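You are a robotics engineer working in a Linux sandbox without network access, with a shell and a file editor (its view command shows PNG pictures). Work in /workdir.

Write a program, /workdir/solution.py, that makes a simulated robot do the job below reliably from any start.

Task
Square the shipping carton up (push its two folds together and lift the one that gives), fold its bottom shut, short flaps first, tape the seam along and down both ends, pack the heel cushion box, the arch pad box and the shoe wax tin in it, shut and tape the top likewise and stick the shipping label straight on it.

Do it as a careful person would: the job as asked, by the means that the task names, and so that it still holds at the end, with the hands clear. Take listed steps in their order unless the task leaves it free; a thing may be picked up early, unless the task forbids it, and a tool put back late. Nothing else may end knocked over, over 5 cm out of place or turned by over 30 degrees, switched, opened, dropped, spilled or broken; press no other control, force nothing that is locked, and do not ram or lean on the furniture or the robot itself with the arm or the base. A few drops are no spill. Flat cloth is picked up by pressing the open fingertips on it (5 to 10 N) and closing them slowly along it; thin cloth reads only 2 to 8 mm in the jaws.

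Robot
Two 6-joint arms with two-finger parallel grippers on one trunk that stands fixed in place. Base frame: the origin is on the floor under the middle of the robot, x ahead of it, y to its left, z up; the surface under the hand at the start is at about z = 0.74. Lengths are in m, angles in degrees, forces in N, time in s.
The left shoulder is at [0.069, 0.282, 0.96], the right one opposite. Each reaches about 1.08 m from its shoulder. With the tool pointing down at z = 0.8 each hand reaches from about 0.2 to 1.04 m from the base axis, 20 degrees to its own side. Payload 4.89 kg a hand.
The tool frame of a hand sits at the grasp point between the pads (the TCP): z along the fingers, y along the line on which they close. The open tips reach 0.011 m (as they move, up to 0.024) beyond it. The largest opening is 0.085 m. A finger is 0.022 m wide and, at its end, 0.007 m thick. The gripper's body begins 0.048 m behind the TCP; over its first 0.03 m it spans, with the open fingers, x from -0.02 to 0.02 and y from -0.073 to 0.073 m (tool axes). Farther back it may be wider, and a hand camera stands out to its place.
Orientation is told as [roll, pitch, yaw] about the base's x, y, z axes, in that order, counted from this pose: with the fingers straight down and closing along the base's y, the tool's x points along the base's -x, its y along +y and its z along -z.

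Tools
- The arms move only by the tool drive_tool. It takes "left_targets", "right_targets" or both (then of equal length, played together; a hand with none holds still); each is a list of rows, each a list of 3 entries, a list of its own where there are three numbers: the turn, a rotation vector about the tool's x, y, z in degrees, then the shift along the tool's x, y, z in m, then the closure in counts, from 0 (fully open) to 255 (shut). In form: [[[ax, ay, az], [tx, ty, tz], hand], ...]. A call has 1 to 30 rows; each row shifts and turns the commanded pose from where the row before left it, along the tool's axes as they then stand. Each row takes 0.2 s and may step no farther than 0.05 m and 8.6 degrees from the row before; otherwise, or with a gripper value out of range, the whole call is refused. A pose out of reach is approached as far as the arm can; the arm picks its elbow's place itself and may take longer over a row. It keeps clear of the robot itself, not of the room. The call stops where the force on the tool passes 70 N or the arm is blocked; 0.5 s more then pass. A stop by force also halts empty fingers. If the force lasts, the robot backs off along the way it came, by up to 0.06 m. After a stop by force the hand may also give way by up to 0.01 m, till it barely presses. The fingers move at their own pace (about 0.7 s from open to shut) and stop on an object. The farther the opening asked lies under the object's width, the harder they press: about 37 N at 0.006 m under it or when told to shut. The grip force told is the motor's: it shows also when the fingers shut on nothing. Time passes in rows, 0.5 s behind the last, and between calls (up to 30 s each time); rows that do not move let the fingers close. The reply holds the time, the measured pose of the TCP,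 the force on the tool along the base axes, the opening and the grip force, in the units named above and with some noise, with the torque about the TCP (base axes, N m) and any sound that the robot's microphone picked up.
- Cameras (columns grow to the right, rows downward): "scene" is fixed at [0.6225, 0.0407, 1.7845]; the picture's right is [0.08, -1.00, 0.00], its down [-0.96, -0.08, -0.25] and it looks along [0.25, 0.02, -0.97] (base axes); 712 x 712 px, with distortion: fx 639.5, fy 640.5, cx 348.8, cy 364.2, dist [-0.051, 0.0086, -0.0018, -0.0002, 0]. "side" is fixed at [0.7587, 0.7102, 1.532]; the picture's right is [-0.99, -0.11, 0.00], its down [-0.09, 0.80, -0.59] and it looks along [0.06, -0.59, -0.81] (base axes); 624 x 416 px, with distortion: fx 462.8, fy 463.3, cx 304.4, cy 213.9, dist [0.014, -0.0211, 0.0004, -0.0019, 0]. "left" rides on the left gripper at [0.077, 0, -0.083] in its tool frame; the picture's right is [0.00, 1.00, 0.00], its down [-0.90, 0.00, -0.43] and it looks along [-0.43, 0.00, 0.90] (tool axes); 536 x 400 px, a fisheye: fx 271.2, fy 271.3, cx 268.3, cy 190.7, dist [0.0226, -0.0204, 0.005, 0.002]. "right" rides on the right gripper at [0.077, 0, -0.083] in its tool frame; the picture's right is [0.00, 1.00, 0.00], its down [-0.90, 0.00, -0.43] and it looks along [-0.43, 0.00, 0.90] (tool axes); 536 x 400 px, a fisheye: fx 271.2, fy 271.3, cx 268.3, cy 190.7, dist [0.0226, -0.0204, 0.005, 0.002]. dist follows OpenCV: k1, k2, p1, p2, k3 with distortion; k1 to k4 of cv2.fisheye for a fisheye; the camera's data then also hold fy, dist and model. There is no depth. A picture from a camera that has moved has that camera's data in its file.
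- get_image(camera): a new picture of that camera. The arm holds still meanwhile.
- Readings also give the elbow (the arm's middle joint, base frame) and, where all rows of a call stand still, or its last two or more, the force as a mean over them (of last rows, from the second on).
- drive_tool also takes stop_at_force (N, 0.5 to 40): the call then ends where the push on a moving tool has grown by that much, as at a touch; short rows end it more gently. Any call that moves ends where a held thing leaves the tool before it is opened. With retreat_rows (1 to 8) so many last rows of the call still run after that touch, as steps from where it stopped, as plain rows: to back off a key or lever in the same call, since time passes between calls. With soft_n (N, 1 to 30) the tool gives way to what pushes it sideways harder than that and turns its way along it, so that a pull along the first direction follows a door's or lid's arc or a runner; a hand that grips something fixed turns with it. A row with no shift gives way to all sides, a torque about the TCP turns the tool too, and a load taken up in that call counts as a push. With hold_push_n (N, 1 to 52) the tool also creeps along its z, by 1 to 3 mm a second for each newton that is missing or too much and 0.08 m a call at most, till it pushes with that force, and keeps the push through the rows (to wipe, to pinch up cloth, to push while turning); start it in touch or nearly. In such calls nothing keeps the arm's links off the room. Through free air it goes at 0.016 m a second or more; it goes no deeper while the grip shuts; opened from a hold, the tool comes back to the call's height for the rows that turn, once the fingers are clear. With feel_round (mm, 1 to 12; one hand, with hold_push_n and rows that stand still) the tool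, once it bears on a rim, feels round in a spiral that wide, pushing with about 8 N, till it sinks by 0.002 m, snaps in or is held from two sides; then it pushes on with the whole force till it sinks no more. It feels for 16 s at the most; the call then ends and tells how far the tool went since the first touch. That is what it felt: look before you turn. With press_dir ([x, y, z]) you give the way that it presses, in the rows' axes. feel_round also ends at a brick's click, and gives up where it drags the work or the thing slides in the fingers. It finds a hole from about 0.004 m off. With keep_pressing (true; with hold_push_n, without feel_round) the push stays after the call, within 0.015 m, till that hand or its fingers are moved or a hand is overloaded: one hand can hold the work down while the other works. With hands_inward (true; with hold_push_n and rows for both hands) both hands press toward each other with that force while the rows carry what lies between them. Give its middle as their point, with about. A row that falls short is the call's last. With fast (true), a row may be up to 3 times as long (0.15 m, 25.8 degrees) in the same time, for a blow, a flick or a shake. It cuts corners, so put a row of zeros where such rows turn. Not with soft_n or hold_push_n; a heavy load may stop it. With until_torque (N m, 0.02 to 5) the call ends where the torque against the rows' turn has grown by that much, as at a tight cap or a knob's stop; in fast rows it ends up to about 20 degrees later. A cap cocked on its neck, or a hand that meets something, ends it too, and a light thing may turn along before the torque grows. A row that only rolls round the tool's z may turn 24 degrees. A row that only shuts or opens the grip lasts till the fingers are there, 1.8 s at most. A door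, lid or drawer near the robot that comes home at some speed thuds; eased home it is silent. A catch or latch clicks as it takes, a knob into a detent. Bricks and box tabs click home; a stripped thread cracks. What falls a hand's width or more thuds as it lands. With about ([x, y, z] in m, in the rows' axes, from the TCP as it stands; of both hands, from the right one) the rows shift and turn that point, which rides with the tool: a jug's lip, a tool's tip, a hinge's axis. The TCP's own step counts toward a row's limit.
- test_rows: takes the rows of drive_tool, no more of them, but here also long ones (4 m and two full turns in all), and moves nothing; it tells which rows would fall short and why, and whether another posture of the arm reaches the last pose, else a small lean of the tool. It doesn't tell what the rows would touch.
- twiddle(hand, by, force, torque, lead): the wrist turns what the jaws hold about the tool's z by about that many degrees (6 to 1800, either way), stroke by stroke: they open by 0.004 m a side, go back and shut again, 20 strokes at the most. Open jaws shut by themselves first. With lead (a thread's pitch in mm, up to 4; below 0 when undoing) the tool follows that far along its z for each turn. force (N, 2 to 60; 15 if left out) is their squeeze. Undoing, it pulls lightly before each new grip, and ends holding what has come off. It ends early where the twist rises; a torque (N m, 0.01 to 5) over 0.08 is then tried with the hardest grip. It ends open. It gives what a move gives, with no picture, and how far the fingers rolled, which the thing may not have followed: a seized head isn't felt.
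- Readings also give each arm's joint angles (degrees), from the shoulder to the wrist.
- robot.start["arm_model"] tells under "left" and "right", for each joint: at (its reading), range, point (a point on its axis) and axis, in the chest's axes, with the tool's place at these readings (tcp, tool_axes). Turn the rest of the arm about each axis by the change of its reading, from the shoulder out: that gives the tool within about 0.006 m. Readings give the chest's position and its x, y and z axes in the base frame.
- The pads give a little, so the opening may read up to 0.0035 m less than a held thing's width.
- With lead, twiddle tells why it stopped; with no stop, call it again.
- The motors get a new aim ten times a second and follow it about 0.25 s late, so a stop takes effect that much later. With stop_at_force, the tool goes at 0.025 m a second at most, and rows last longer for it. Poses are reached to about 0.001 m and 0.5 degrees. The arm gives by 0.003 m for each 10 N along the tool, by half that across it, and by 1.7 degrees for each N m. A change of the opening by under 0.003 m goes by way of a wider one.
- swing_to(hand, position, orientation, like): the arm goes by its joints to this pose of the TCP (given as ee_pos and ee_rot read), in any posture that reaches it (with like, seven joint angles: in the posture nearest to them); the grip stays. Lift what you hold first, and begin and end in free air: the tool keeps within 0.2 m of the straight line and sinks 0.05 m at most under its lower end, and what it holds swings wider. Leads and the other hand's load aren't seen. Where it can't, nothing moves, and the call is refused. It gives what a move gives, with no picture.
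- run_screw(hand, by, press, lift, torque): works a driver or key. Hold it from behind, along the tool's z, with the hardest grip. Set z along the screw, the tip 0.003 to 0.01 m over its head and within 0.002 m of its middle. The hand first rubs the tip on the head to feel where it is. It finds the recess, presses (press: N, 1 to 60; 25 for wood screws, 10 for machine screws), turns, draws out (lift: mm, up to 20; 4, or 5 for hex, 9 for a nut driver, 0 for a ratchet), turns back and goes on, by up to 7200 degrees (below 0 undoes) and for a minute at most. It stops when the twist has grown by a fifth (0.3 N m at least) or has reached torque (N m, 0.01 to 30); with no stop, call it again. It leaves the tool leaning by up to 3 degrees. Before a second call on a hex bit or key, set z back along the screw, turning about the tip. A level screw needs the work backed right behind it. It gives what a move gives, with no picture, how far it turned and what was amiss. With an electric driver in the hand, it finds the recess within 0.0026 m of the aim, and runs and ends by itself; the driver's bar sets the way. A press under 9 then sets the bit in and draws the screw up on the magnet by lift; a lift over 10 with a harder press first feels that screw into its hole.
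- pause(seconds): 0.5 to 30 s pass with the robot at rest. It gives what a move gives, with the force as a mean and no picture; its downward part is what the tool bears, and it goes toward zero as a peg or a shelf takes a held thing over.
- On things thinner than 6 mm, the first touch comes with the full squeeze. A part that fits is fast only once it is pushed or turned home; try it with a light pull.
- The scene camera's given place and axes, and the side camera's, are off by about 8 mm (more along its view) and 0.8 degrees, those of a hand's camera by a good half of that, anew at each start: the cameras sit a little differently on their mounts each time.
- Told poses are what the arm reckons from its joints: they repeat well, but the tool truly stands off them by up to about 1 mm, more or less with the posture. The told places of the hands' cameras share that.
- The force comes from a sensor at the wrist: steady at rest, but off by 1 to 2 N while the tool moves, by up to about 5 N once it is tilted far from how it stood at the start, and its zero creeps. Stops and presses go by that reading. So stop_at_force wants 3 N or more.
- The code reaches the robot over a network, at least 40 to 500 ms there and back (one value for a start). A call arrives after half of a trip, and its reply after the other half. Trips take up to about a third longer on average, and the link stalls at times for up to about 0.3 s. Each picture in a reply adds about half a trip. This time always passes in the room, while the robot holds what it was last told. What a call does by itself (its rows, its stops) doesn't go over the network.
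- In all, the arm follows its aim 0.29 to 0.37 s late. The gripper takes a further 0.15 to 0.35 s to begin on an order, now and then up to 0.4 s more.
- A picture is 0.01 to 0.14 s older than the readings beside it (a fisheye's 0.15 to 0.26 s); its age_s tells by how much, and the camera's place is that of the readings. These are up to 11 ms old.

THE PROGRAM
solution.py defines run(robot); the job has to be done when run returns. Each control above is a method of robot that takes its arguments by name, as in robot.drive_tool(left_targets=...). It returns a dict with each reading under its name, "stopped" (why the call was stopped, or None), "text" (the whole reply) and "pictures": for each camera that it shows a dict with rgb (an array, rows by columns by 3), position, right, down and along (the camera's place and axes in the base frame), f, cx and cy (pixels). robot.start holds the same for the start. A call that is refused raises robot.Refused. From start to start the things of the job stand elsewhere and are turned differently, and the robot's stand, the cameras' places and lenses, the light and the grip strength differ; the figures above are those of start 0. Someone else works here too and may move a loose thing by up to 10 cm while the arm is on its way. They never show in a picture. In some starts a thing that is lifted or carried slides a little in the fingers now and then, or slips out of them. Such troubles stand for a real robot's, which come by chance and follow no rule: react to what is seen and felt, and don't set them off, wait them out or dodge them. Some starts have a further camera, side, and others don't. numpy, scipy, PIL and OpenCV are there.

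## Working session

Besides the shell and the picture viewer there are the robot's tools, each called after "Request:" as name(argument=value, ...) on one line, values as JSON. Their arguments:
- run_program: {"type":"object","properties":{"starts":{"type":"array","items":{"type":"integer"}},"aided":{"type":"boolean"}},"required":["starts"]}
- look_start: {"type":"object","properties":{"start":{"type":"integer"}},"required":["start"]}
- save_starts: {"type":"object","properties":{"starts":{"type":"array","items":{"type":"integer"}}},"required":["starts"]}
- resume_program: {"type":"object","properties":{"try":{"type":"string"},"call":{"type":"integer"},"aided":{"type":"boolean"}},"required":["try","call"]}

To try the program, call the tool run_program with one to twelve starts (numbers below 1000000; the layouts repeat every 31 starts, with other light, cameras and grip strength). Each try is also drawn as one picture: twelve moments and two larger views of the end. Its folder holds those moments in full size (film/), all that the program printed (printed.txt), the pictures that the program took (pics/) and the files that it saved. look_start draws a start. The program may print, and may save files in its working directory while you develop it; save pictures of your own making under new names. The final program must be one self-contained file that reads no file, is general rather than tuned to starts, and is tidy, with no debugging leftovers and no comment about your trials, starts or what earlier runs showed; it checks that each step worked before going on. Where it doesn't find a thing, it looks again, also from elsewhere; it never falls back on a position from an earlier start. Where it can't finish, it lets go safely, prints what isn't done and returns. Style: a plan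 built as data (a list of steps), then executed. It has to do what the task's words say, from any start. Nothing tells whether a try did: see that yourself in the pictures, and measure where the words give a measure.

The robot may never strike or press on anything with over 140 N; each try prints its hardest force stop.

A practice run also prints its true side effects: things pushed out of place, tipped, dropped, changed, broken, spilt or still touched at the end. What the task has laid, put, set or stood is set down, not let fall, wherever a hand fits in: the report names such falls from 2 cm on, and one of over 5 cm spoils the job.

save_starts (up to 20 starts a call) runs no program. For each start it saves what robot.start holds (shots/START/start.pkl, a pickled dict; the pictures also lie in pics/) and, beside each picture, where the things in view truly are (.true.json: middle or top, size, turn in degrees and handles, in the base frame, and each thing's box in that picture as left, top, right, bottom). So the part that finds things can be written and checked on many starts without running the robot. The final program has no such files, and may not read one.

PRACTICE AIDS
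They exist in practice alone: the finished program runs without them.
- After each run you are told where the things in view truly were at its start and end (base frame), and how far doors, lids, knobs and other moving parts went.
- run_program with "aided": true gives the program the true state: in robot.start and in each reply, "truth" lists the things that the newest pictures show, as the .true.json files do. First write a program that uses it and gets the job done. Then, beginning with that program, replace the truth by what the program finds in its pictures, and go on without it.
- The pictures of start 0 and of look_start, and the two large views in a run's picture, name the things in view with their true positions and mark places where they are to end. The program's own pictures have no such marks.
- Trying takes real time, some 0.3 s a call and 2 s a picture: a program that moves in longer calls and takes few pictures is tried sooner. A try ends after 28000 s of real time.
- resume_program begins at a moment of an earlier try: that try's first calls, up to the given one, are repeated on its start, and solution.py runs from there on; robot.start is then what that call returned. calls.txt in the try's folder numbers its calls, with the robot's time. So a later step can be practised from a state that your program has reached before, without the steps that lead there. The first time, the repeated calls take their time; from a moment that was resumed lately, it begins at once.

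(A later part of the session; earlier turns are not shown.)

```bash
cd /workdir; sed -n 1,40p runs/034_start50/log.txt | cut -c1-210; echo ...; sed -n 140,182p runs/034_start50/log.txt | cut -c1-210
```

```text
== step 0 find the things on the bench after call 0 rss 98
  1   2.0 survey:1104/tr[5] |l 641 324 1134 F0.5 0.7 -0.7 o85.2 |r 641 -263 1134 F-0.4 -0.7 -0.7 o85.2
  6   6.7 survey:1110/tr[10] |l 815 162 1048 F-0.2 0.0 0.2 o85.2 |r 716 -28 1048 F-0.3 -0.9 -0.1 o85.2
 10  10.3 survey:1110/tr[8] |l 716 72 1048 F0.6 0.6 -0.7 o85.2 |r 814 -118 1048 F0.9 -0.8 0.5 o85.2
   loc#0 tape gun 935.9 -203.8 87.9 | sh 0.97 fm 58 n 361 fits 3 cpu 3.7 | err -3.0 2.6 0.9
   loc#1 label fee 688.8 -276.8 27.5 75.0 | sh 0.99 fm 93 n 254 fits 3 cpu 1.2 | err -0.2 0.2 0.5
   loc#2 heel cush 723.5 427.4 -1.8 9.0 | sh 0.70 fm 59 n 231 fits 3 cpu 1.6 | err -1.5 0.4 0.2
   loc#3 arch pad  719.8 346.5 -2.2 9.0 | sh 0.87 fm 66 n 253 fits 3 cpu 1.7 | err -2.2 -0.5 -0.2
   loc#4 shoe wax  717.1 267.3 0.0 9.0 | sh 0.87 fm 104 n 357 fits 3 cpu 0.5 | err -1.9 -0.7 0.0
   loc#5 order boa 720.6 348.3 -2.3 | sh 0.92 fm 86 n 394 fits 3 cpu 0.6
== step 1 make room at the folds of the carton after call 13 rss 205
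 14  27.5 make_room:1281/tr/ap[20] |l 810 166 861 F0.2 0.1 0.4 o52.4 |r 891 -124 859 F0.5 -0.1 0.0 o52.4
   loc#6 carton 851.8 21.4 15.8 1.9 0.0 0.0 0.0 | sh 0.93 fm 67 n 292 fits 1 cpu 0.2
 19  30.5 make_room:1283[2] |l 811 166 786 F-0.2 0.0 0.5 o52.4 |r 893 -124 786 F-0.5 0.1 0.2 o52.4
 20  34.6 make_room:1284[17] |l 812 162 770 F1.8 6.8 10.8 o53.2 |r 812 -139 772 F2.5 3.8 11.5 o52.0
 21  36.5 make_room:1285[3] |l 810 160 860 F0.3 -0.3 0.1 o52.0 |r 810 -141 860 F0.0 0.2 -0.8 o52.4
 22  41.8 make_room:1287/tr/fi[20] |l 672 89 1015 F0.8 0.0 -0.3 o85.2 |r 719 -121 1015 F0.5 -1.6 -0.2 o85.2
   loc#7 carton 817.6 9.4 -1.3 1.9 0.0 0.0 0.0 | sh 0.99 fm 215 n 571 fits 1 cpu 0.2
== step 2 push the folds together and lift one after call 26 rss 244
 27  49.2 open_up:1302/tr/ap[19] |l 822 226 872 F-0.5 0.3 0.6 o52.0 |r 813 -209 872 F0.2 -0.5 0.1 o52.4
   loc#8 carton 818.4 9.6 -1.1 1.9 0.0 0.0 0.0 | sh 0.93 fm 116 n 338 fits 1 cpu 0.2
 32  51.8 open_up:1305[2] |l 823 226 782 F0.3 0.6 0.8 o52.0 |r 814 -209 782 F0.9 0.4 -0.1 o52.4
 33  54.5 open_up:1309[10] |l 823 220 762 F-0.2 3.7 0.6 o52.0 |r 814 -201 792 F0.5 -3.7 -0.8 o52.4
 34  56.6 open_up:1310[7] |l 824 220 762 F0.0 27.3 0.9 o52.0 |r 816 -199 790 F-0.2 -28.4 3.1 o52.4
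 35  60.6 open_up:1311[16] |l 823 222 761 F1.0 5.7 -1.5 o52.0 |r 817 -94 925 F0.2 -4.4 5.8 o52.4
 36  64.1 open_up:1312[0] |l 823 222 761 F0.5 5.2 -1.5 o52.0 |r 817 -94 925 F-0.4 -4.4 5.7 o52.4
 37  66.4 open_up:1313[8] |l 824 226 792 F-0.2 0.9 0.0 o52.0 |r 815 -195 855 F0.4 -0.1 -0.3 o52.4
 38  71.4 open_up:1316/tr/fi[19] |l 681 94 1039 F0.5 0.3 -0.3 o85.2 |r 727 -117 1038 F0.4 -1.3 -0.1 o85.2
   loc#9 carton 817.7 15.6 -1.3 16.8 0.0 0.0 0.0 | sh 0.96 fm 160 n 503 fits 8 cpu 1.4 | err -1.3 -0.4 -0.3 0.1 0.0 0.0 lw=17 z742 tilt0
== step 3 set the carton square after call 42 rss 244
      choose [0, 15] 0.011
 43  79.9 set_square:1333/tr/ap[19] |l 615 92 807 F1.5 0.8 -1.6 o0.0 |r 807 -203 868 F-0.1 -0.6 0.2 o0.0
   loc#10 carton 818.5 16.0 -1.2 16.8 0.0 0.0 0.0 | sh 0.66 fm 98 n 506 fits 4 cpu 1.0 | err -0.5 0.0 -0.2 0.1 0.0 0.0 z742 tilt0
 48  83.7 set_square:1334[4] |l 696 90 774 F1.0 1.1 -2.4 o0.0 |r 808 -200 798 F0.2 -1.0 0.2 o0.0
 49  85.1 set_square:1336[4] |l 696 90 765 F0.7 1.1 6.4 o0.0
 50  89.6 set_square:1337[19] |r 813 83 889 F-0.1 -2.4 0.5 o0.0
 51  98.2 set_square:1338[0] |l 696 90 765 F1.0 1.2 7.3 o0.0 |r 814 83 888 F-0.5 -1.8 0.5 o0.0
 52 100.7 set_square:1339[9] |r 810 -119 910 F-0.2 -0.9 -0.4 o0.0
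 53 102.0 set_square:1340[3] |l 616 92 806 F1.8 0.8 -1.9 o0.0 |r 810 -128 939 F-0.5 -1.4 -0.3 o0.0
 54 107.1 set_square:1342/tr/fi[19] |l 682 166 1100 F1.0 0.1 -0.7 o84.8 |r 729 -44 1100 F0.5 -1.1 0.3 o84.8
...
187 347.9 carry:1386[8] |l 740 185 808 F-4.2 -0.3 1.8 o50.0 |r 740 -135 808 F0.6 1.8 0.4 o50.0
188 354.8 carry:1387/tr/fi[28] |l 598 105 1061 F1.2 0.4 -0.4 o85.2 |r 644 -105 1061 F-0.2 -1.7 0.0 o85.2
   loc#30 carton 736.4 26.2 -0.7 88.2 1.0 2.0 270.0 | sh 0.90 fm 169 n 462 fits 4 cpu 0.7 | err 0.4 0.7 -0.2 -0.1 1.0 1.3 bbf=90 btf=1 lw=88 rbf=90 z792 tilt90
== step 13 turn its top seam to the gun after call 192 rss 333
193 363.1 carry:1380/tr/ap[22] |l 735 192 810 F-1.1 -0.6 0.1 o50.0 |r 729 -138 813 F-0.4 -1.8 0.7 o50.0
   loc#31 carton 736.4 26.0 -0.7 88.2 1.0 2.0 270.0 | sh 0.94 fm 119 n 291 fits 1 cpu 0.1 | err 0.4 0.5 -0.1 -0.1 1.0 1.3 bbf=90 lbf=90 lw=88 rbf=90 z792 tilt90
198 366.3 carry:1382[5] |l 736 162 810 F1.2 14.5 -0.3 o50.8 |r 729 -107 814 F-1.8 -17.0 -0.1 o50.8
199 369.8 carry:1385[14] |l 630 110 824 F-9.8 12.8 -2.0 o50.8 |r 834 -67 828 F12.3 -13.1 -0.6 o50.8
200 372.1 carry:1386[8] |l 611 126 809 F1.7 0.1 -1.5 o50.0 |r 853 -81 811 F1.0 -0.3 0.6 o50.0
201 378.3 carry:1387/tr/fi[25] |l 598 104 1061 F1.2 0.2 -0.4 o85.2 |r 644 -106 1061 F-0.1 -2.0 -0.2 o85.2
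   loc#32 carton 735.1 24.9 49.3 88.7 2.4 1.7 270.0 | sh 0.89 fm 181 n 519 fits 4 cpu 0.8 | err 0.6 0.4 -0.2 0.4 1.7 1.1 bbf=90 btf=1 lbf=90 lw=88 rtf=1 z792 tilt90
== step 14 pack the heel cushion box after call 205 rss 333
      choose [0] 0.014
206 384.0 take:1467/tr/ap[11] |l 728 428 856 F0.7 -0.1 0.3 o72.1
210 386.4 take:1469[2] |l 729 428 816 F-0.4 0.0 0.5 o72.1
211 388.9 take:1470[2] |l 727 428 776 F0.1 0.7 0.9 o72.1
212 391.0 take:1471/gr[1] |l 727 428 777 F0.2 0.7 0.6 o50.8
213 392.5 take:1481[4] |l 716 428 846 F0.1 0.3 -0.2 o50.8
   HELD#34 heel cushion box 1.4 1.5 2.3 -0.6 share 1.00 firm 12 seen 33
216 396.7 pack:1654/tr/ap[11] |l 725 66 990 F-0.2 0.5 0.2 o50.8
   loc#35 carton 732.5 26.3 49.5 88.7 2.4 1.7 270.0 | sh 0.79 fm 41 n 127 fits 1 cpu 0.1 | err -2.0 1.8 -0.1 0.4 1.7 1.1 bbf=90 btf=1 fbf=90 lbf=90 lw=88 rtf=1 z792 tilt90
   HELD#36 heel cushion box 1.0 1.9 2.5 -0.6 share 1.00 firm 13 seen 34
222 402.1 pack:1657[11] |l 728 76 825 F0.0 0.1 -0.7 o50.8
223 405.7 set_down:1510[19] |l 728 76 775 F0.1 0.7 1.9 o50.8 STOP in row 15 (left hand): the force on the tool changed
224 407.2 set_down:1517/gr[1] |l 728 76 775 F0.1 0.4 0.8 o64.8
225 409.3 pack:1659[7] |l 723 72 995 F0.2 0.6 0.4 o64.8
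== step 15 pack the arch pad box after call 225 rss 333
FAILURE there is no room for the arms [('pack', 1653), ('take', 1464), ('choose', 1945), ('choose', 362), ('require', 1942), ('require', 26)]
PRINT Trouble while trying to pack the arch pad box: there is no room for the arms.
227 414.6 recover:1756/tr/fi[16] |l 678 177 1061 F0.4 -0.2 0.5 o84.8 |r 719 -132 1061 F0.6 -1.2 0.2 o85.2
   loc#37 carton 735.8 28.6 48.1 88.2 2.6 1.4 270.0 | sh 0.91 fm 153 n 482 fits 4 cpu 0.7 | err 0.3 0.6 -0.3 -0.1 1.9 1.3 btf=1 ftf=-1 lbf=90 lw=88 rbf=90 rtf=1 z792 tilt90
== step 15 pack the arch pad box after call 231 rss 333
FAILURE there is no room for the arms [('pack', 1653), ('take', 1464), ('choose', 1945), ('choose', 362), ('require', 1942), ('require', 26)]
PRINT Trouble while trying to pack the arch pad box: there is no room for the arms.
233 421.2 recover:1756/tr/fi[11] |l 577 15 1061 F1.5 0.6 -0.7 o84.8 |r 790 -121 1061 F0.5 -1.0 0.1 o85.2
   loc#38 carton 735.9 29.3 48.4 88.5 2.5 1.1 270.0 | sh 0.85 fm 170 n 482 fits 4 cpu 0.7 | err 0.4 1.3 -0.1 0.2 1.8 1.1 btf=1 ftf=-1 lbf=90 lw=88 rbf=90 rtf=1 z792 tilt90
== step 15 pack the arch pad box after call 237 rss 333
FAILURE there is no room for the arms [('pack', 1653), ('take', 1464), ('choose', 1945), ('choose', 362), ('require', 1942), ('require', 26)]
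PRINT Trouble while trying to pack the arch pad box: there is no room for the arms.
239 428.5 recover:1756/tr/fi[15] |l 763 188 1061 F-1.2 0.2 0.9 o84.8 |r 791 -121 1061 F0.6 -0.7 -0.1 o85.2
   SYNC left -0.8 2.1 -0.4 -0.2 -0.2 -0.2
   loc#39 carton 735.7 28.5 47.9 88.0 2.8 0.8 270.0 | sh 0.86 fm 145 n 487 fits 4 cpu 0.6 | err 0.2 0.5 -0.5 -0.3 2.1 0.8 btf=1 fbf=90 ftf=-1 lw=88 rbf=90 rtf=1 z792 tilt90
== step 15 pack the arch pad box after call 243 rss 333
```

View /workdir/runs/034_start50/film.png

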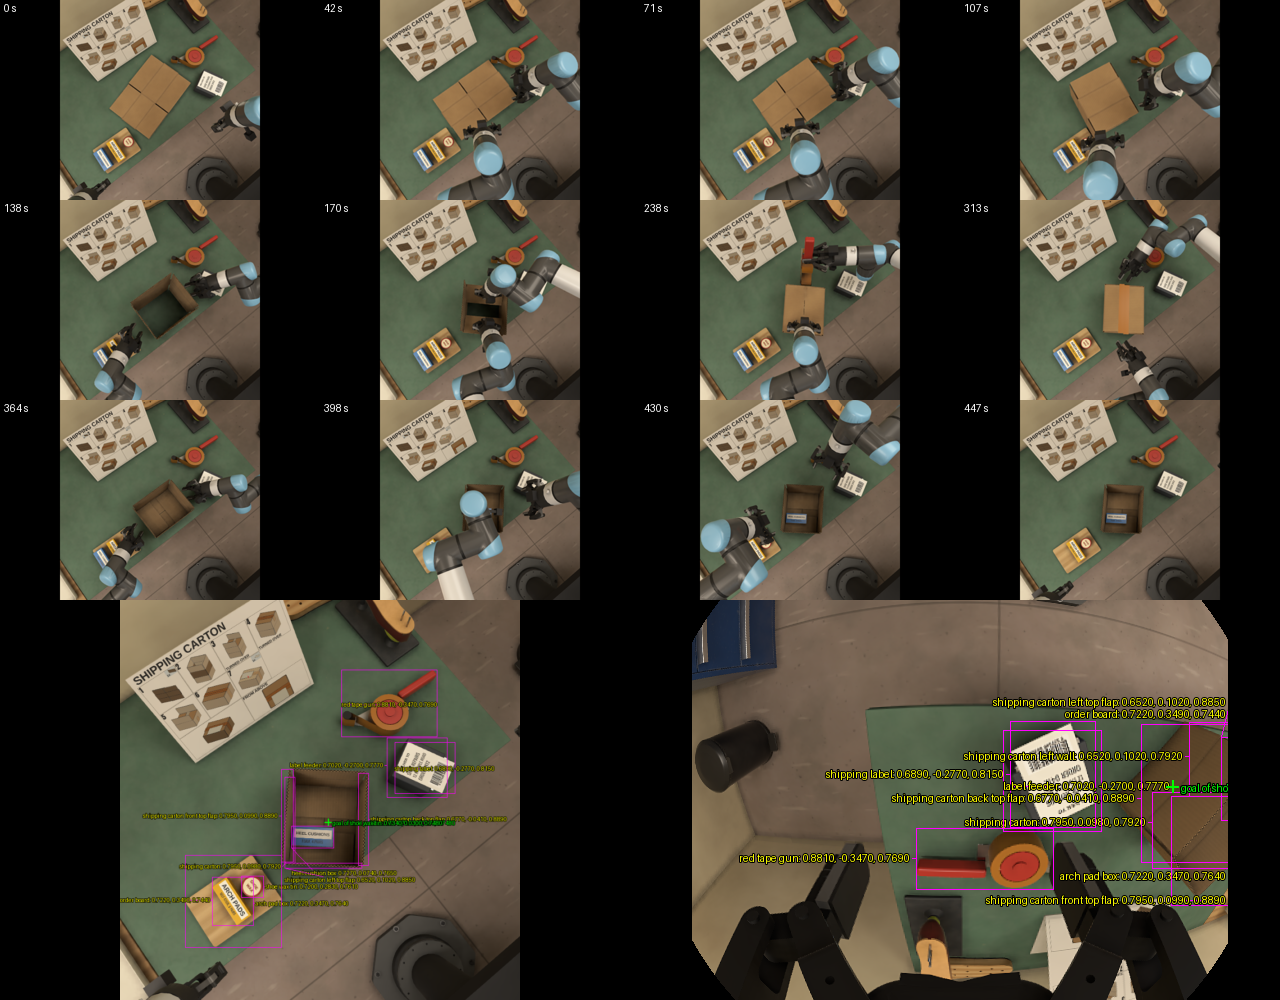

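```bash
cd /workdir; grep -n "shoe wax\|^== step" runs/034_start50/log.txt | cut -c1-200 | head -30; sed -n 40,75p runs/034_start50/log.txt | cut -c1-190
```

```text
1:== step 0 find the things on the bench after call 0 rss 98
9:   loc#4 shoe wax  717.1 267.3 0.0 9.0 | sh 0.87 fm 104 n 357 fits 3 cpu 0.5 | err -1.9 -0.7 0.0
11:== step 1 make room at the folds of the carton after call 13 rss 205
19:== step 2 push the folds together and lift one after call 26 rss 244
30:== step 3 set the carton square after call 42 rss 244
42:   loc#12 shoe wax  719.1 281.9 0.0 9.0 | sh 0.78 fm 25 n 93 fits 1 cpu 0.1 | err -0.9 -1.1 0.0
43:== step 4 stand it bottom up after call 58 rss 245
51:== step 5 turn its bottom seam to the gun after call 71 rss 245
59:== step 6 fold the short bottom flaps after call 84 rss 288
69:== step 7 fold the long bottom flaps after call 98 rss 329
81:== step 8 tape the bottom after call 115 rss 329
114:== step 9 put the gun back after call 153 rss 329
122:== step 10 check the bottom tape after call 161 rss 329
126:== step 11 lay the carton on its side after call 166 rss 329
134:== step 12 stand it top up after call 179 rss 333
143:== step 13 turn its top seam to the gun after call 192 rss 333
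151:== step 14 pack the heel cushion box after call 205 rss 333
166:== step 15 pack the arch pad box after call 225 rss 333
171:== step 15 pack the arch pad box after call 231 rss 333
176:== step 15 pack the arch pad box after call 237 rss 333
182:== step 15 pack the arch pad box after call 243 rss 333
187:== step 15 pack the arch pad box after call 249 rss 333
192:== step 15 pack the arch pad box after call 255 rss 333
196:PRINT Not done: pack the arch pad box; pack the shoe wax tin; fold the short top flaps; fold the long top flaps; tape the top; put the gun back; check the top tape; peel the label off the feeder; 
 54 107.1 set_square:1342/tr/fi[19] |l 682 166 1100 F1.0 0.1 -0.7 o84.8 |r 729 -44 1100 F0.5 -1.1 0.3 o84.8
   loc#11 carton 833.4 87.8 -8.3 77.7 0.0 0.0 0.0 | sh 0.86 fm 156 n 555 fits 8 cpu 1.5 | err -1.1 -0.2 0.2 0.0 0.0 0.0 bbf=-1 lbf=1 lw=78 z742 tilt0
   loc#12 shoe wax  719.1 281.9 0.0 9.0 | sh 0.78 fm 25 n 93 fits 1 cpu 0.1 | err -0.9 -1.1 0.0
== step 4 stand it bottom up after call 58 rss 245
 59 114.8 carry:1380/tr/ap[15] |l 852 253 838 F-1.1 0.0 0.4 o50.0 |r 806 -76 839 F-0.8 -1.7 0.8 o50.0
   loc#13 carton 833.7 86.9 -8.4 77.7 0.0 0.0 0.0 | sh 0.77 fm 93 n 306 fits 1 cpu 0.2 | err -0.8 -1.1 0.1 0.0 0.0 0.0 bbf=-1 lbf=1 lw=78 z742 tilt0
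 64 118.0 carry:1382[5] |l 848 222 838 F0.5 11.2 -0.1 o50.3 |r 811 -47 840 F-1.3 -12.3 3.8 o50.8
 65 121.5 carry:1385[14] |l 740 160 900 F-4.2 12.1 1.1 o50.3 |r 741 -111 898 F1.0 -9.6 0.8 o50.3
 66 123.8 carry:1386[8] |l 740 186 884 F-3.8 -0.7 2.0 o50.0 |r 741 -136 883 F0.6 2.7 0.9 o50.0
 67 128.6 carry:1387/tr/fi[18] |l 597 105 1149 F1.3 0.2 0.0 o84.8 |r 644 -106 1149 F0.5 -1.2 0.6 o84.8
   loc#14 carton 734.1 24.7 -0.4 90.4 0.9 0.2 90.0 | sh 0.82 fm 234 n 622 fits 4 cpu 0.7 | err 0.6 -0.8 -0.1 0.1 0.2 0.8 bbf=-1 lbf=1 lw=90 z881 tilt90
== step 5 turn its bottom seam to the gun after call 71 rss 245
 72 138.2 carry:1380/tr/ap[21] |l 732 192 886 F-0.8 -0.4 0.6 o50.0 |r 730 -141 887 F0.4 -1.9 0.3 o50.0
   loc#15 carton 733.8 25.3 -0.2 90.2 1.4 0.3 90.0 | sh 0.95 fm 159 n 415 fits 1 cpu 0.2 | err 0.3 -0.2 0.1 -0.1 0.7 0.9 bbf=-1 lbf=1 lw=90 z881 tilt90
 77 141.4 carry:1382[5] |l 731 160 886 F-0.6 11.1 -0.5 o50.0 |r 730 -111 886 F0.4 -13.3 1.2 o50.3
 78 144.9 carry:1385[14] |l 629 109 900 F-7.5 7.8 -3.4 o50.0 |r 836 -67 901 F9.9 -6.9 0.6 o50.3
 79 147.2 carry:1386[8] |l 609 126 885 F1.2 -0.2 -1.5 o50.0 |r 855 -81 884 F0.7 0.5 0.8 o50.0
 80 151.8 carry:1387/tr/fi[17] |l 597 104 1149 F0.3 0.0 -0.6 o84.8 |r 644 -106 1149 F0.7 -1.9 0.1 o85.2
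   loc#16 carton 735.4 23.9 49.7 90.3 1.6 0.6 90.0 | sh 0.84 fm 236 n 693 fits 4 cpu 0.7 | err 0.4 0.4 -0.0 -0.0 0.9 1.2 bbf=-1 lbf=1 lw=90 z881 tilt90
== step 6 fold the short bottom flaps after call 84 rss 288
 85 160.3 fold_short_flaps:1414/tr/ap[12] |l 611 124 1008 F0.8 -0.1 -1.0 o0.0 |r 848 -78 1010 F0.4 -1.3 0.7 o0.0
   SYNC right -0.2 -1.1 -1.3 0.0 -0.1 -0.0
   loc#17 carton 735.0 23.7 49.5 90.1 1.5 0.4 90.0 | sh 0.91 fm 197 n 522 fits 1 cpu 0.2 | err -0.0 0.2 -0.3 -0.2 0.8 1.0 bbf=-1 lbf=1 lw=90 z881 tilt90
 90 164.1 fold_short_flaps:1415[8] |l 686 60 955 F-0.8 1.7 2.9 o0.0 |r 771 -13 955 F2.9 -2.7 4.5 o0.0
 91 166.0 fold_short_flaps:1416[2] |l 684 62 927 F0.7 0.7 3.1 o0.0 |r 774 -15 929 F-0.6 -1.1 5.0 o0.0
 92 170.5 fold_short_flaps:1417[0] |l 684 62 927 F1.1 0.6 2.9 o0.0 |r 775 -15 929 F0.0 -1.1 4.5 o0.0
 93 172.4 fold_short_flaps:1418[6] |l 637 103 1020 F1.0 -0.3 -0.8 o0.0 |r 822 -57 1025 F0.4 -0.4 0.3 o0.0
 94 175.9 fold_short_flaps:1420/tr/fi[12] |l 596 103 1149 F0.8 -0.1 -0.2 o84.8 |r 643 -106 1149 F0.3 -1.7 0.6 o85.2
   loc#18 carton 728.4 29.2 49.1 88.0 72.0 0.3 90.0 | sh 0.85 fm 234 n 693 fits 4 cpu 0.7 | err 0.4 0.7 0.1 -0.2 2.5 0.9 bbf=-1 lbf=68 lw=88 rbf=71 z881 tilt90
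== step 7 fold the long bottom flaps after call 98 rss 329
 99 182.4 fold_long_flaps:1442/tr/ap[15] |l 739 43 1056 F0.8 0.8 0.1 o84.8 |r 639 -74 1035 F0.2 -1.6 0.4 o50.3
   loc#19 carton 728.5 29.1 49.1 88.0 72.0 0.3 90.0 | sh 0.89 fm 130 n 340 fits 1 cpu 0.1 | err 0.5 0.6 0.1 -0.2 2.5 0.9 bbf=-1 lbf=68 lw=88 rbf=71 z881 tilt90
104 186.2 fold_long_flaps:1443[8] |l 754 60 916 F0.5 0.0 4.8 o85.2
105 188.9 fold_long_flaps:1444[10] |r 702 -2 958 F2.4 0.8 6.4 o50.3
106 190.4 fold_long_flaps:1445[4] |l 740 43 1070 F0.8 0.6 -0.1 o84.8
107 193.8 fold_long_flaps:1446/tr[13] |l 812 127 1032 F-0.8 0.0 0.9 o50.0
```

```bash
cd /workdir; awk '/== step 8/,/== step 11/' runs/034_start47/log.txt | grep -v "loc#\|/tr\|choose\|SYNC" | cut -c1-170 | head -120
```

```text
== step 8 tape the bottom after call 118 rss 323
123 233.7 take:1469[2] |r 883 -473 808 F0.3 -0.4 1.0 o55.1 T0.02 0.03 0.02 g0
124 236.4 take:1470[2] |r 884 -458 769 F-0.1 -1.0 -0.4 o55.1 T0.17 -0.04 0.00 g0
125 238.2 take:1471/gr[1] |r 884 -458 769 F0.3 -0.2 0.8 o21.9 T-0.10 0.06 0.08 g23
126 239.8 take:1481[4] |r 874 -458 838 F0.5 -0.8 -4.4 o21.9 T-0.13 0.00 0.00 g23
   HELD#21 tape gun 1.4 0.4 0.8 -0.7 share 1.00 firm 7 seen 21
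133 247.9 tape:1566[9] |l 680 5 953 F1.8 -1.0 16.0 o66.7
   HELD#23 tape gun 1.6 -0.2 1.2 -1.2 share 1.00 firm 3 seen 21
137 257.7 tape:1572[4] |r 878 -168 1057 F1.9 -1.1 -5.1 o21.9 T0.09 0.00 0.36 g23
138 259.3 tape:1578[4] |r 869 -161 1056 F3.8 -2.3 -4.9 o21.9 T-0.12 -0.16 0.40 g23
139 260.7 tape:1578[3] |r 866 -159 1057 F4.5 -4.3 -4.2 o21.9 T-0.42 -0.38 0.37 g22 heard: rip
140 262.1 tape:1578[3] |r 865 -158 1057 F5.4 -4.7 -5.1 o21.9 T-0.39 -0.51 0.42 g23
141 263.4 tape:1578[3] |r 864 -157 1057 F5.0 -4.8 -5.0 o22.4 T-0.40 -0.52 0.37 g22
142 264.8 tape:1578[3] |r 863 -156 1057 F5.6 -4.9 -4.9 o22.4 T-0.39 -0.51 0.40 g22
143 266.2 tape:1578[3] |r 862 -155 1057 F5.8 -4.2 -4.5 o22.7 T-0.46 -0.49 0.36 g23
144 267.6 tape:1578[3] |r 860 -153 1057 F5.6 -4.7 -4.5 o22.7 T-0.41 -0.53 0.36 g23
145 269.0 tape:1578[3] |r 859 -153 1058 F5.7 -4.9 -4.3 o23.2 T-0.45 -0.55 0.36 g23
146 271.0 tape:1581[6] |r 859 -153 1080 F3.9 -2.8 -5.6 o23.2 T-0.37 -0.50 0.16 g23 heard: rip
147 275.9 tape:1583[21] |r 791 -94 1124 F3.1 -2.6 10.6 o21.9 T-0.04 -0.06 0.37 g23 heard: rip
148 278.7 tape:1585[10] |r 726 -39 1124 F3.1 -1.6 2.4 o21.9 T-0.09 -0.13 0.38 g23 heard: rip, rip
149 279.9 tape:1590[2] |l 654 27 982 F0.3 0.0 0.9 o85.3
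151 285.5 tape:1593[5] |l 778 20 960 F0.3 0.6 12.0 o0.0
152 286.9 tape:1594[3] |l 779 20 960 F-1.0 1.6 16.7 o0.0
153 288.2 tape:1594[3] |l 779 20 960 F-0.1 2.5 18.7 o0.0
154 295.0 tape:1596[30] |r 511 148 988 F1.9 -0.6 -3.5 o21.9 T-0.03 -0.04 0.32 g23 heard: snap
155 296.4 tape:1596[3] |r 506 152 981 F2.9 0.1 -5.2 o21.9 T0.16 0.05 0.31 g22
156 300.0 tape:1598[14] |r 494 163 956 F2.2 -0.6 -5.1 o21.9 T0.15 0.05 0.31 g23
157 302.0 tape:1600[6] |r 496 162 928 F2.4 -0.8 -4.7 o21.9 T0.11 0.09 0.36 g23
158 306.4 tape:1604[18] |r 545 118 1031 F2.5 -0.2 -5.3 o21.9 T0.16 0.08 0.28 g23
159 308.3 tape:1604[6] |r 562 104 1046 F2.5 -0.4 -5.2 o21.9 T0.15 0.11 0.33 g23
160 309.9 tape:1604[4] |r 572 96 1052 F-0.6 2.8 -4.1 o21.9 T0.46 0.40 0.21 g23
161 311.5 tape:1604[4] |r 579 90 1056 F-2.1 1.6 -3.7 o22.4 T0.45 0.49 0.20 g23
162 313.1 tape:1604[4] |r 586 83 1060 F-0.6 2.2 -3.8 o22.7 T0.46 0.55 0.26 g23
163 314.7 tape:1604[4] |r 594 77 1064 F-1.6 2.0 -3.4 o23.2 T0.50 0.57 0.24 g23
164 316.2 tape:1604[4] |r 603 69 1067 F-3.0 3.4 -2.1 o23.2 T0.45 0.62 0.14 g22
165 317.8 tape:1604[4] |r 615 59 1071 F-2.8 3.9 0.2 o24.0 T0.62 0.50 0.21 g23
166 319.8 tape:1607[6] |l 779 20 1008 F0.4 0.5 -0.1 o0.0 |r 594 77 1069 F2.8 -0.8 -4.8 o21.9 T0.12 0.11 0.41 g23
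== step 9 put the gun back after call 166 rss 323
   HELD#24 tape gun 1.7 0.2 1.8 8.9 share 1.00 firm 6 seen 19
170 330.3 put_back:1525[6] |r 884 -460 792 F0.2 -0.5 -3.5 o21.9
171 332.6 set_down:1510[12] |r 885 -460 771 F-0.1 0.2 -4.2 o21.9 STOP in row 8 (right hand): the force on the tool changed
172 334.1 set_down:1517/gr[1] |r 885 -460 771 F0.2 0.2 0.4 o54.8
173 335.5 put_back:1530[3] |r 883 -470 851 F-0.3 -0.8 -0.7 o54.8
== step 10 check the bottom tape after call 173 rss 323
FAILURE the tape does not cover the seam [('check_tape', 1633)]
   tape |50 41 -19 |49 44 -23 |46 46 -21 |-1 -2 -1 |-2 -1 -1 |-1 -2 -1 |-0 -1 -0 |- - 24 |- - 23 |- 0 - |- -2 - |-1 -1 -1 |-1 -2 -1 |-1 -1 -1 |-2 -1 -1 |-2 -1 -1 |-1 -2 -
PRINT Trouble while trying to check the bottom tape: the tape does not cover the seam.
== step 8 tape the bottom after call 194 rss 344
199 369.7 take:1469[3] |r 883 -474 808 F0.0 -0.8 -0.5 o55.1 T0.12 0.00 0.02 g0
200 372.4 take:1470[2] |r 884 -458 769 F0.3 -1.3 -1.2 o55.1 T0.22 0.02 0.02 g0
201 374.6 take:1471/gr[1] |r 884 -459 769 F-0.3 -1.5 -0.4 o21.9 T0.28 -0.02 -0.02 g23
202 376.2 take:1481[4] |r 874 -458 838 F0.2 -0.9 -4.9 o21.9 T-0.10 -0.05 0.01 g23
   HELD#30 tape gun 0.6 0.6 0.2 -0.6 share 1.00 firm 6 seen 20
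209 385.0 tape:1566[9] |l 680 5 954 F-0.6 2.0 17.9 o67.5
   HELD#32 tape gun 1.2 -0.1 1.5 -1.6 share 1.00 firm 3 seen 21
213 394.8 tape:1572[4] |r 880 -168 1057 F2.9 -2.0 -4.9 o21.9 T0.10 0.05 0.52 g23
214 396.4 tape:1578[4] |r 872 -160 1057 F4.2 -1.7 -4.8 o21.9 T-0.15 -0.13 0.40 g22
215 397.7 tape:1578[3] |r 868 -158 1056 F5.2 -4.4 -4.4 o21.9 T-0.35 -0.36 0.43 g23 heard: rip
216 399.1 tape:1578[3] |r 867 -157 1057 F5.2 -4.5 -4.6 o22.4 T-0.43 -0.42 0.38 g22
217 400.7 tape:1578[3] |r 866 -156 1057 F5.6 -5.0 -4.6 o22.4 T-0.39 -0.46 0.42 g22
218 402.1 tape:1578[3] |r 864 -155 1057 F6.0 -4.8 -4.4 o22.4 T-0.43 -0.48 0.42 g23
219 404.1 tape:1581[6] |r 865 -155 1080 F4.5 -3.5 -5.2 o22.4 T-0.42 -0.40 0.28 g23 heard: rip
220 409.7 tape:1583[21] |r 795 -97 1123 F4.0 -1.5 8.1 o21.9 T0.03 -0.02 0.40 g23 heard: rip
221 412.5 tape:1585[10] |r 732 -42 1123 F3.2 -1.6 4.5 o21.9 T-0.22 -0.05 0.38 g23 heard: rip
222 414.3 tape:1590[2] |l 653 26 982 F0.3 0.4 0.4 o85.3
224 419.5 tape:1593[5] |l 779 20 960 F-1.1 0.2 10.9 o0.0
225 420.9 tape:1594[3] |l 779 20 960 F-2.0 0.4 17.3 o0.0
226 427.6 tape:1596[30] |r 516 145 988 F2.3 -0.7 -1.5 o21.9 T-0.30 -0.17 0.39 g23 heard: rip, rip, rip
227 429.0 tape:1596[3] |r 511 149 982 F1.6 0.2 -2.3 o21.9 T-0.21 -0.24 0.25 g23
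228 432.4 tape:1598[13] |r 500 158 956 F2.1 -0.5 -3.9 o21.9 T0.02 0.27 0.37 g22
229 434.4 tape:1600[6] |r 501 158 927 F0.6 1.7 -4.1 o21.9 T0.08 0.22 0.29 g23
230 438.8 tape:1604[18] |r 550 115 1031 F2.3 -0.4 -4.6 o22.7 T0.08 0.20 0.29 g22 heard: snap, rip
231 440.8 tape:1607[6] |l 779 19 1009 F0.3 -0.4 0.0 o0.0 |r 527 135 1031 F2.0 -0.6 -4.5 o22.7 T0.09 0.20 0.30 g23
== step 9 put the gun back after call 231 rss 344
   HELD#33 tape gun 2.1 0.6 2.3 -2.1 share 1.00 firm 7 seen 21
236 453.0 put_back:1525[5] |r 884 -461 790 F0.6 -1.5 -3.9 o21.9
237 455.1 set_down:1510[12] |r 885 -460 771 F0.7 -0.8 -4.1 o21.9 STOP in row 8 (right hand): the force on the tool changed
238 456.7 set_down:1517/gr[1] |r 884 -461 771 F-0.4 -0.1 -0.1 o54.8
239 458.1 put_back:1530[3] |r 881 -486 849 F1.0 -0.8 -0.1 o54.8
== step 10 check the bottom tape after call 239 rss 344
FAILURE the tape does not cover the seam [('check_tape', 1633)]
   tape |49 43 -19 |48 46 -23 |47 46 -22 |44 47 -19 |43 48 -11 |39 49 4 |-1 -1 1 |- - 22 |- - 19 |- 1 - |- -0 - |-1 -1 1 |-1 -1 1 |- -3 - |- 1 - |- -1 - |- -0 - |-1 -1 -1
PRINT Trouble while trying to check the bottom tape: the tape does not cover the seam.
== step 8 tape the bottom after call 260 rss 345
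265 492.4 take:1469[2] |r 882 -474 809 F-0.5 0.3 -0.4 o55.1 T-0.02 -0.07 -0.01 g0
266 495.2 take:1470[2] |r 884 -459 769 F0.1 -1.4 0.2 o55.1 T0.19 0.00 0.01 g0
267 496.8 take:1471/gr[1] |r 884 -458 769 F0.5 -0.8 1.3 o21.9 T0.09 0.08 0.03 g22
268 498.4 take:1481[4] |r 874 -458 838 F0.5 -0.9 -5.0 o21.9 T-0.07 0.00 0.02 g23
   HELD#39 tape gun 0.5 0.6 0.3 -0.0 share 1.00 firm 6 seen 20
275 507.5 tape:1566[9] |l 681 2 954 F-0.1 0.3 18.6 o66.7
   HELD#41 tape gun 0.1 -0.2 0.7 -0.6 share 1.00 firm 3 seen 20
279 517.2 tape:1572[4] |r 885 -166 1055 F2.1 -1.1 -3.7 o21.9 T-0.08 0.18 0.37 g23
280 518.8 tape:1578[4] |r 876 -158 1055 F4.2 -3.0 -4.9 o21.9 T-0.13 -0.13 0.54 g23
281 520.2 tape:1578[3] |r 873 -156 1057 F5.7 -3.8 -4.6 o21.9 T-0.35 -0.40 0.44 g23
282 521.6 tape:1578[3] |r 872 -155 1056 F6.2 -4.9 -4.5 o21.9 T-0.40 -0.43 0.52 g22 heard: rip
283 523.0 tape:1578[3] |r 871 -154 1057 F5.1 -5.4 -4.6 o22.4 T-0.40 -0.46 0.42 g22
284 524.3 tape:1578[3] |r 870 -153 1056 F5.0 -5.2 -4.7 o22.4 T-0.38 -0.50 0.38 g22
285 525.7 tape:1578[3] |r 868 -152 1056 F6.0 -4.3 -4.4 o22.7 T-0.43 -0.48 0.39 g23
286 527.1 tape:1578[3] |r 867 -151 1056 F5.6 -4.9 -4.2 o22.7 T-0.42 -0.51 0.38 g23
287 529.1 tape:1581[6] |r 867 -151 1080 F5.2 -4.1 -5.8 o22.7 T-0.33 -0.45 0.39 g23 heard: rip
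288 534.1 tape:1583[21] |r 798 -96 1123 F3.4 -3.0 8.3 o21.9 T-0.04 -0.01 0.47 g23 heard: rip, rip
289 536.9 tape:1585[10] |r 732 -42 1122 F2.7 -2.1 3.9 o21.9 T0.04 -0.32 0.36 g22 heard: rip, rip
290 538.1 tape:1590[2] |l 654 23 982 F0.8 0.9 0.0 o85.3
292 543.7 tape:1593[5] |l 779 19 960 F0.0 1.0 12.4 o0.0
293 545.0 tape:1594[3] |l 779 19 960 F-0.7 1.3 15.9 o0.0
294 546.4 tape:1594[3] |l 779 19 960 F-1.1 1.3 19.2 o0.0
295 553.2 tape:1596[30] |r 511 138 987 F3.3 -0.7 -1.0 o21.9 T-0.37 -0.26 0.40 g23 heard: rip, rip, rip, rip
296 554.6 tape:1596[3] |r 505 142 981 F1.3 -0.4 -2.4 o21.9 T-0.14 -0.05 0.32 g23
297 558.0 tape:1598[13] |r 494 150 956 F3.2 0.0 -4.1 o21.9 T0.00 0.22 0.36 g23
298 560.0 tape:1600[6] |r 496 149 928 F2.4 -0.1 -4.2 o21.9 T0.03 0.19 0.29 g23
299 564.4 tape:1604[18] |r 547 108 1031 F2.6 -0.6 -5.2 o22.7 T0.13 0.12 0.35 g23 heard: rip
300 566.4 tape:1604[6] |r 565 94 1045 F2.0 0.0 -5.0 o22.7 T0.11 0.14 0.24 g23
301 568.0 tape:1604[4] |r 574 86 1051 F0.5 1.1 -4.1 o22.7 T0.22 0.34 0.22 g23 heard: snap
302 569.9 tape:1607[6] |l 780 20 1009 F0.6 0.4 -0.1 o0.0 |r 552 104 1050 F2.5 -1.0 -5.4 o22.7 T0.17 0.11 0.39 g23
== step 9 put the gun back after call 302 rss 345
   HELD#42 tape gun 1.5 0.4 1.3 -0.9 share 1.00 firm 7 seen 21
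307 581.8 put_back:1525[5] |r 883 -461 789 F1.0 -1.2 -4.0 o21.9
308 583.9 set_down:1510[12] |r 884 -460 770 F0.3 -0.8 -1.9 o21.9 STOP in row 7 (right hand): the force on the tool changed
309 585.7 set_down:1517/gr[1] |r 884 -460 770 F-0.7 -0.9 0.3 o54.8
310 587.1 put_back:1530[3] |r 880 -485 848 F-0.7 -0.9 -0.5 o54.8
```

```bash
cd /workdir; for s in 51 44 60; do echo "## $s"; awk '/== step 8/,/== step 9/' runs/034_start$s/log.txt | grep "tape:" | grep "|r" | grep -v "/tr" | cut -c1-170 ; done; echo "## 47 top";  awk '/== step 19/,/== step 22/' runs/034_start47/log.txt | grep "tape:\|HELD" | grep "|r\|HELD" | grep -v "/tr" | cut -c1-170
```

```text
## 51
136 261.7 tape:1572[4] |r 879 -84 1056 F0.5 0.2 -3.3 o22.0 T-0.03 0.04 -0.08 g45
137 263.4 tape:1578[4] |r 870 -76 1056 F0.4 0.6 -3.4 o22.0 T-0.03 0.03 -0.10 g44
138 264.8 tape:1578[3] |r 868 -74 1056 F3.1 -1.3 -3.0 o22.0 T-0.35 -0.27 -0.07 g45
139 266.2 tape:1578[3] |r 865 -73 1056 F4.6 -2.7 -2.9 o22.0 T-0.55 -0.58 -0.11 g45 heard: rip
140 268.3 tape:1581[6] |r 866 -73 1080 F3.8 -2.0 -4.0 o22.0 T-0.52 -0.49 -0.13 g45 heard: rip
141 273.4 tape:1583[21] |r 796 -15 1125 F1.2 -0.4 9.9 o22.0 T0.11 -0.05 -0.07 g44 heard: rip, rip
142 276.2 tape:1585[10] |r 732 40 1124 F0.8 -0.2 5.4 o22.0 T-0.06 -0.27 -0.15 g44 heard: rip
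148 292.5 tape:1596[30] |r 514 225 988 F0.8 0.9 1.1 o22.0 T-0.34 -0.46 -0.18 g44 heard: rip, rip, rip, rip
149 294.0 tape:1596[3] |r 509 229 982 F-0.2 0.8 0.5 o22.0 T-0.33 -0.41 -0.26 g45
150 297.4 tape:1598[13] |r 496 239 956 F-2.7 3.0 -3.2 o22.0 T0.19 0.18 -0.19 g45 heard: rip
151 299.4 tape:1600[6] |r 496 239 928 F-2.9 3.3 -3.4 o22.0 T0.21 0.15 -0.24 g45 heard: rip
152 303.8 tape:1604[18] |r 547 197 1031 F0.2 0.9 -3.8 o22.0 T0.16 0.14 -0.18 g44 heard: rip
153 305.9 tape:1604[6] |r 564 183 1046 F-1.5 1.7 -4.0 o22.0 T0.30 0.36 -0.15 g45
154 307.5 tape:1604[4] |r 572 175 1052 F-4.3 4.4 -3.6 o22.0 T0.61 0.61 -0.08 g45 heard: snap
155 309.5 tape:1607[6] |l 778 104 1010 F-0.7 -0.6 -0.9 o0.0 |r 551 194 1052 F0.2 0.9 -3.8 o22.0 T0.12 0.12 -0.17 g45
## 44
135 236.7 tape:1572[4] |r 879 -190 1056 F-3.3 -2.7 -0.3 o22.1 T-0.32 0.23 -0.17 g40
136 238.3 tape:1578[4] |r 870 -182 1055 F-2.0 -2.9 0.5 o22.1 T-0.54 0.13 -0.20 g40
137 239.6 tape:1578[3] |r 867 -180 1056 F0.7 -4.5 -0.9 o22.1 T-0.62 -0.34 -0.19 g40 heard: rip
138 240.9 tape:1578[3] |r 866 -179 1056 F1.0 -5.9 -0.1 o22.1 T-0.86 -0.41 -0.19 g40
139 242.8 tape:1581[6] |r 866 -179 1079 F-0.3 -4.2 -2.6 o22.1 T-0.66 -0.48 -0.34 g40 heard: rip
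140 247.8 tape:1583[21] |r 797 -122 1123 F-2.0 -3.7 13.1 o22.1 T-0.30 0.10 -0.14 g40 heard: rip, rip
141 250.5 tape:1585[10] |r 732 -68 1122 F-1.7 -3.6 8.1 o22.1 T-0.47 0.20 -0.02 g40 heard: rip
147 266.7 tape:1596[30] |r 512 113 988 F-2.5 -1.5 2.5 o22.1 T-0.52 0.17 -0.10 g40 heard: rip, rip, rip, rip
148 268.1 tape:1596[3] |r 506 117 982 F-2.3 -1.7 3.5 o22.1 T-0.62 0.21 -0.11 g40
149 271.4 tape:1598[13] |r 494 128 955 F-7.2 1.7 1.1 o22.1 T-0.22 0.69 -0.19 g40 heard: rip
150 273.3 tape:1600[6] |r 493 127 927 F-6.2 0.2 0.9 o22.1 T-0.23 0.66 -0.10 g40 heard: rip
151 277.6 tape:1604[18] |r 544 86 1031 F-2.3 -0.4 0.2 o22.1 T-0.25 0.56 -0.23 g40 heard: rip
152 279.6 tape:1604[6] |r 562 72 1045 F-5.9 0.3 -0.1 o22.1 T0.07 0.78 -0.20 g40
153 281.1 tape:1604[4] |r 569 66 1052 F-8.1 1.3 0.4 o22.1 T0.25 0.93 -0.09 g40 heard: snap
154 283.0 tape:1607[6] |l 775 -3 1008 F-0.6 -1.2 0.6 o0.0 |r 548 83 1051 F-2.7 -1.7 -1.0 o22.1 T-0.13 0.39 -0.13 g40
## 60
136 258.3 tape:1572[4] |r 878 -116 1058 F0.3 2.5 -1.7 o21.9 T-0.45 0.23 -0.16 g40
137 259.9 tape:1578[4] |r 869 -108 1059 F1.2 1.6 -1.6 o21.9 T-0.61 0.04 -0.23 g40 heard: rip
138 261.2 tape:1578[3] |r 867 -106 1059 F2.2 -0.7 -1.3 o21.9 T-0.92 -0.33 -0.34 g40
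139 262.6 tape:1578[3] |r 866 -105 1059 F3.6 -0.7 -0.3 o21.9 T-1.10 -0.32 -0.28 g41
140 264.5 tape:1581[6] |r 866 -105 1082 F2.4 -0.3 -2.1 o21.9 T-0.97 -0.32 -0.33 g39 heard: rip
141 269.4 tape:1583[21] |r 797 -48 1126 F0.4 1.6 10.9 o21.9 T-0.41 0.28 -0.21 g40 heard: rip, rip
142 272.2 tape:1585[10] |r 732 8 1125 F0.1 1.8 6.6 o21.9 T-0.60 0.16 -0.28 g40 heard: rip
148 288.4 tape:1596[30] |r 514 194 987 F0.1 4.2 2.8 o21.9 T-0.68 0.13 -0.53 g40 heard: rip, rip, rip, rip
149 289.8 tape:1596[3] |r 510 198 982 F-0.4 3.0 2.5 o21.9 T-0.70 0.20 -0.36 g39
150 293.1 tape:1598[13] |r 497 208 955 F-4.2 7.2 -1.0 o21.9 T-0.20 0.55 -0.52 g40 heard: rip
151 295.0 tape:1600[6] |r 497 208 928 F-3.6 6.8 -0.2 o21.9 T-0.26 0.67 -0.43 g39 heard: rip
152 299.4 tape:1604[18] |r 548 166 1033 F0.4 3.4 -1.5 o21.9 T-0.31 0.52 -0.31 g40 heard: rip
153 301.3 tape:1604[6] |r 563 152 1047 F-1.5 4.0 -0.9 o21.9 T-0.17 0.71 -0.25 g40
154 302.9 tape:1604[4] |r 572 144 1054 F-3.7 7.2 -1.0 o21.9 T0.09 0.99 -0.21 g40 heard: snap
155 304.8 tape:1607[6] |l 776 72 1009 F0.3 -0.1 0.2 o0.0 |r 552 162 1053 F0.3 3.5 -1.2 o21.9 T-0.38 0.49 -0.33 g40
## 47 top
   HELD#67 tape gun 1.5 0.8 0.2 -0.8 share 1.00 firm 7 seen 21
   HELD#69 tape gun 1.8 -0.1 0.8 -1.8 share 1.00 firm 3 seen 21
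469 868.6 tape:1572[4] |r 886 -163 969 F2.5 -0.6 -4.5 o21.9 T0.00 0.09 0.35 g23
470 870.2 tape:1578[4] |r 877 -156 968 F4.6 -2.4 -4.6 o21.9 T-0.14 -0.17 0.50 g23
471 871.5 tape:1578[3] |r 875 -154 969 F6.3 -3.5 -4.1 o21.9 T-0.38 -0.36 0.53 g23 heard: rip
472 872.9 tape:1578[3] |r 873 -152 969 F6.0 -3.9 -4.3 o22.4 T-0.42 -0.44 0.49 g23
473 874.3 tape:1578[3] |r 872 -151 970 F5.9 -3.9 -4.2 o22.4 T-0.45 -0.44 0.50 g23
474 875.7 tape:1578[3] |r 871 -150 969 F6.4 -3.7 -3.9 o22.4 T-0.49 -0.44 0.51 g23
475 877.1 tape:1578[3] |r 869 -148 969 F6.4 -4.7 -3.9 o22.7 T-0.45 -0.44 0.57 g22
476 878.5 tape:1578[3] |r 868 -147 969 F5.5 -4.8 -4.1 o23.2 T-0.43 -0.48 0.49 g24
477 880.4 tape:1581[6] |r 869 -147 992 F5.0 -3.9 -4.9 o23.2 T-0.40 -0.41 0.44 g23
478 885.4 tape:1583[21] |r 800 -88 1036 F3.7 -2.3 6.8 o21.9 T0.02 -0.05 0.42 g22 heard: rip, rip
479 888.2 tape:1585[10] |r 736 -32 1035 F2.9 -2.1 5.4 o21.9 T-0.06 -0.06 0.46 g23 heard: rip, rip
485 904.3 tape:1596[30] |r 521 155 899 F3.5 -0.6 -2.9 o21.9 T-0.14 -0.26 0.36 g22 heard: rip, rip, rip
486 905.7 tape:1596[3] |r 516 160 893 F2.4 0.1 -2.8 o21.9 T-0.06 -0.02 0.42 g23
487 909.0 tape:1598[13] |r 505 169 868 F2.6 -0.1 -3.4 o21.9 T-0.02 0.30 0.29 g23
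488 911.0 tape:1600[6] |r 507 167 840 F3.1 -0.3 -4.4 o21.9 T0.06 0.18 0.37 g23
489 915.4 tape:1604[18] |r 557 124 944 F2.6 -0.3 -4.8 o22.7 T0.10 0.19 0.28 g23 heard: snap, rip
490 917.6 tape:1607[6] |l 787 25 922 F-0.1 0.1 0.7 o0.0 |r 534 144 944 F2.5 -0.6 -5.0 o22.7 T0.14 0.14 0.34 g23
   HELD#70 tape gun 2.9 0.4 1.4 -1.7 share 1.00 firm 7 seen 21
   HELD#76 tape gun 0.5 0.8 0.2 -1.6 share 1.00 firm 6 seen 20
   HELD#78 tape gun 0.5 -0.1 1.4 -1.6 share 1.00 firm 3 seen 21
538 995.0 tape:1572[4] |r 886 -165 968 F3.5 -1.4 -5.0 o21.9 T0.10 0.08 0.54 g23
539 996.6 tape:1578[4] |r 877 -157 968 F5.1 -2.5 -3.6 o21.9 T-0.27 -0.19 0.48 g23
540 998.0 tape:1578[3] |r 874 -156 968 F6.6 -3.8 -4.5 o21.9 T-0.35 -0.38 0.60 g22 heard: rip
541 999.3 tape:1578[3] |r 873 -155 969 F5.9 -3.5 -4.1 o22.4 T-0.48 -0.40 0.48 g22
542 1001.3 tape:1581[6] |r 873 -155 992 F5.3 -3.6 -5.2 o22.4 T-0.29 -0.33 0.50 g23
543 1006.3 tape:1583[21] |r 806 -96 1034 F4.5 -2.6 6.1 o21.9 T-0.01 0.06 0.56 g23 heard: rip
544 1009.1 tape:1585[10] |r 742 -40 1033 F2.9 -1.3 3.1 o21.9 T-0.17 0.02 0.34 g23 heard: rip, rip
550 1025.0 tape:1596[30] |r 527 148 900 F3.7 -1.4 -1.5 o21.9 T-0.29 -0.21 0.47 g22 heard: rip, rip, rip
551 1026.3 tape:1596[3] |r 522 152 893 F3.5 -0.2 -2.3 o21.9 T-0.17 -0.25 0.31 g24
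552 1029.7 tape:1598[13] |r 510 162 868 F-2.1 3.3 -3.6 o21.9 T0.10 0.24 0.37 g23 heard: rip
553 1031.7 tape:1600[6] |r 510 163 840 F-0.6 1.6 -3.5 o21.9 T0.07 0.28 0.49 g23 heard: rip
554 1036.1 tape:1604[18] |r 559 120 943 F2.4 -0.2 -4.4 o22.7 T0.06 0.21 0.26 g22 heard: rip, snap, rip
555 1038.1 tape:1607[6] |l 789 24 921 F0.8 0.1 0.3 o0.0 |r 537 140 943 F3.2 -0.5 -4.6 o22.7 T0.11 0.19 0.39 g23
   HELD#79 tape gun 1.7 0.8 1.7 -3.4 share 1.00 firm 7 seen 21
```

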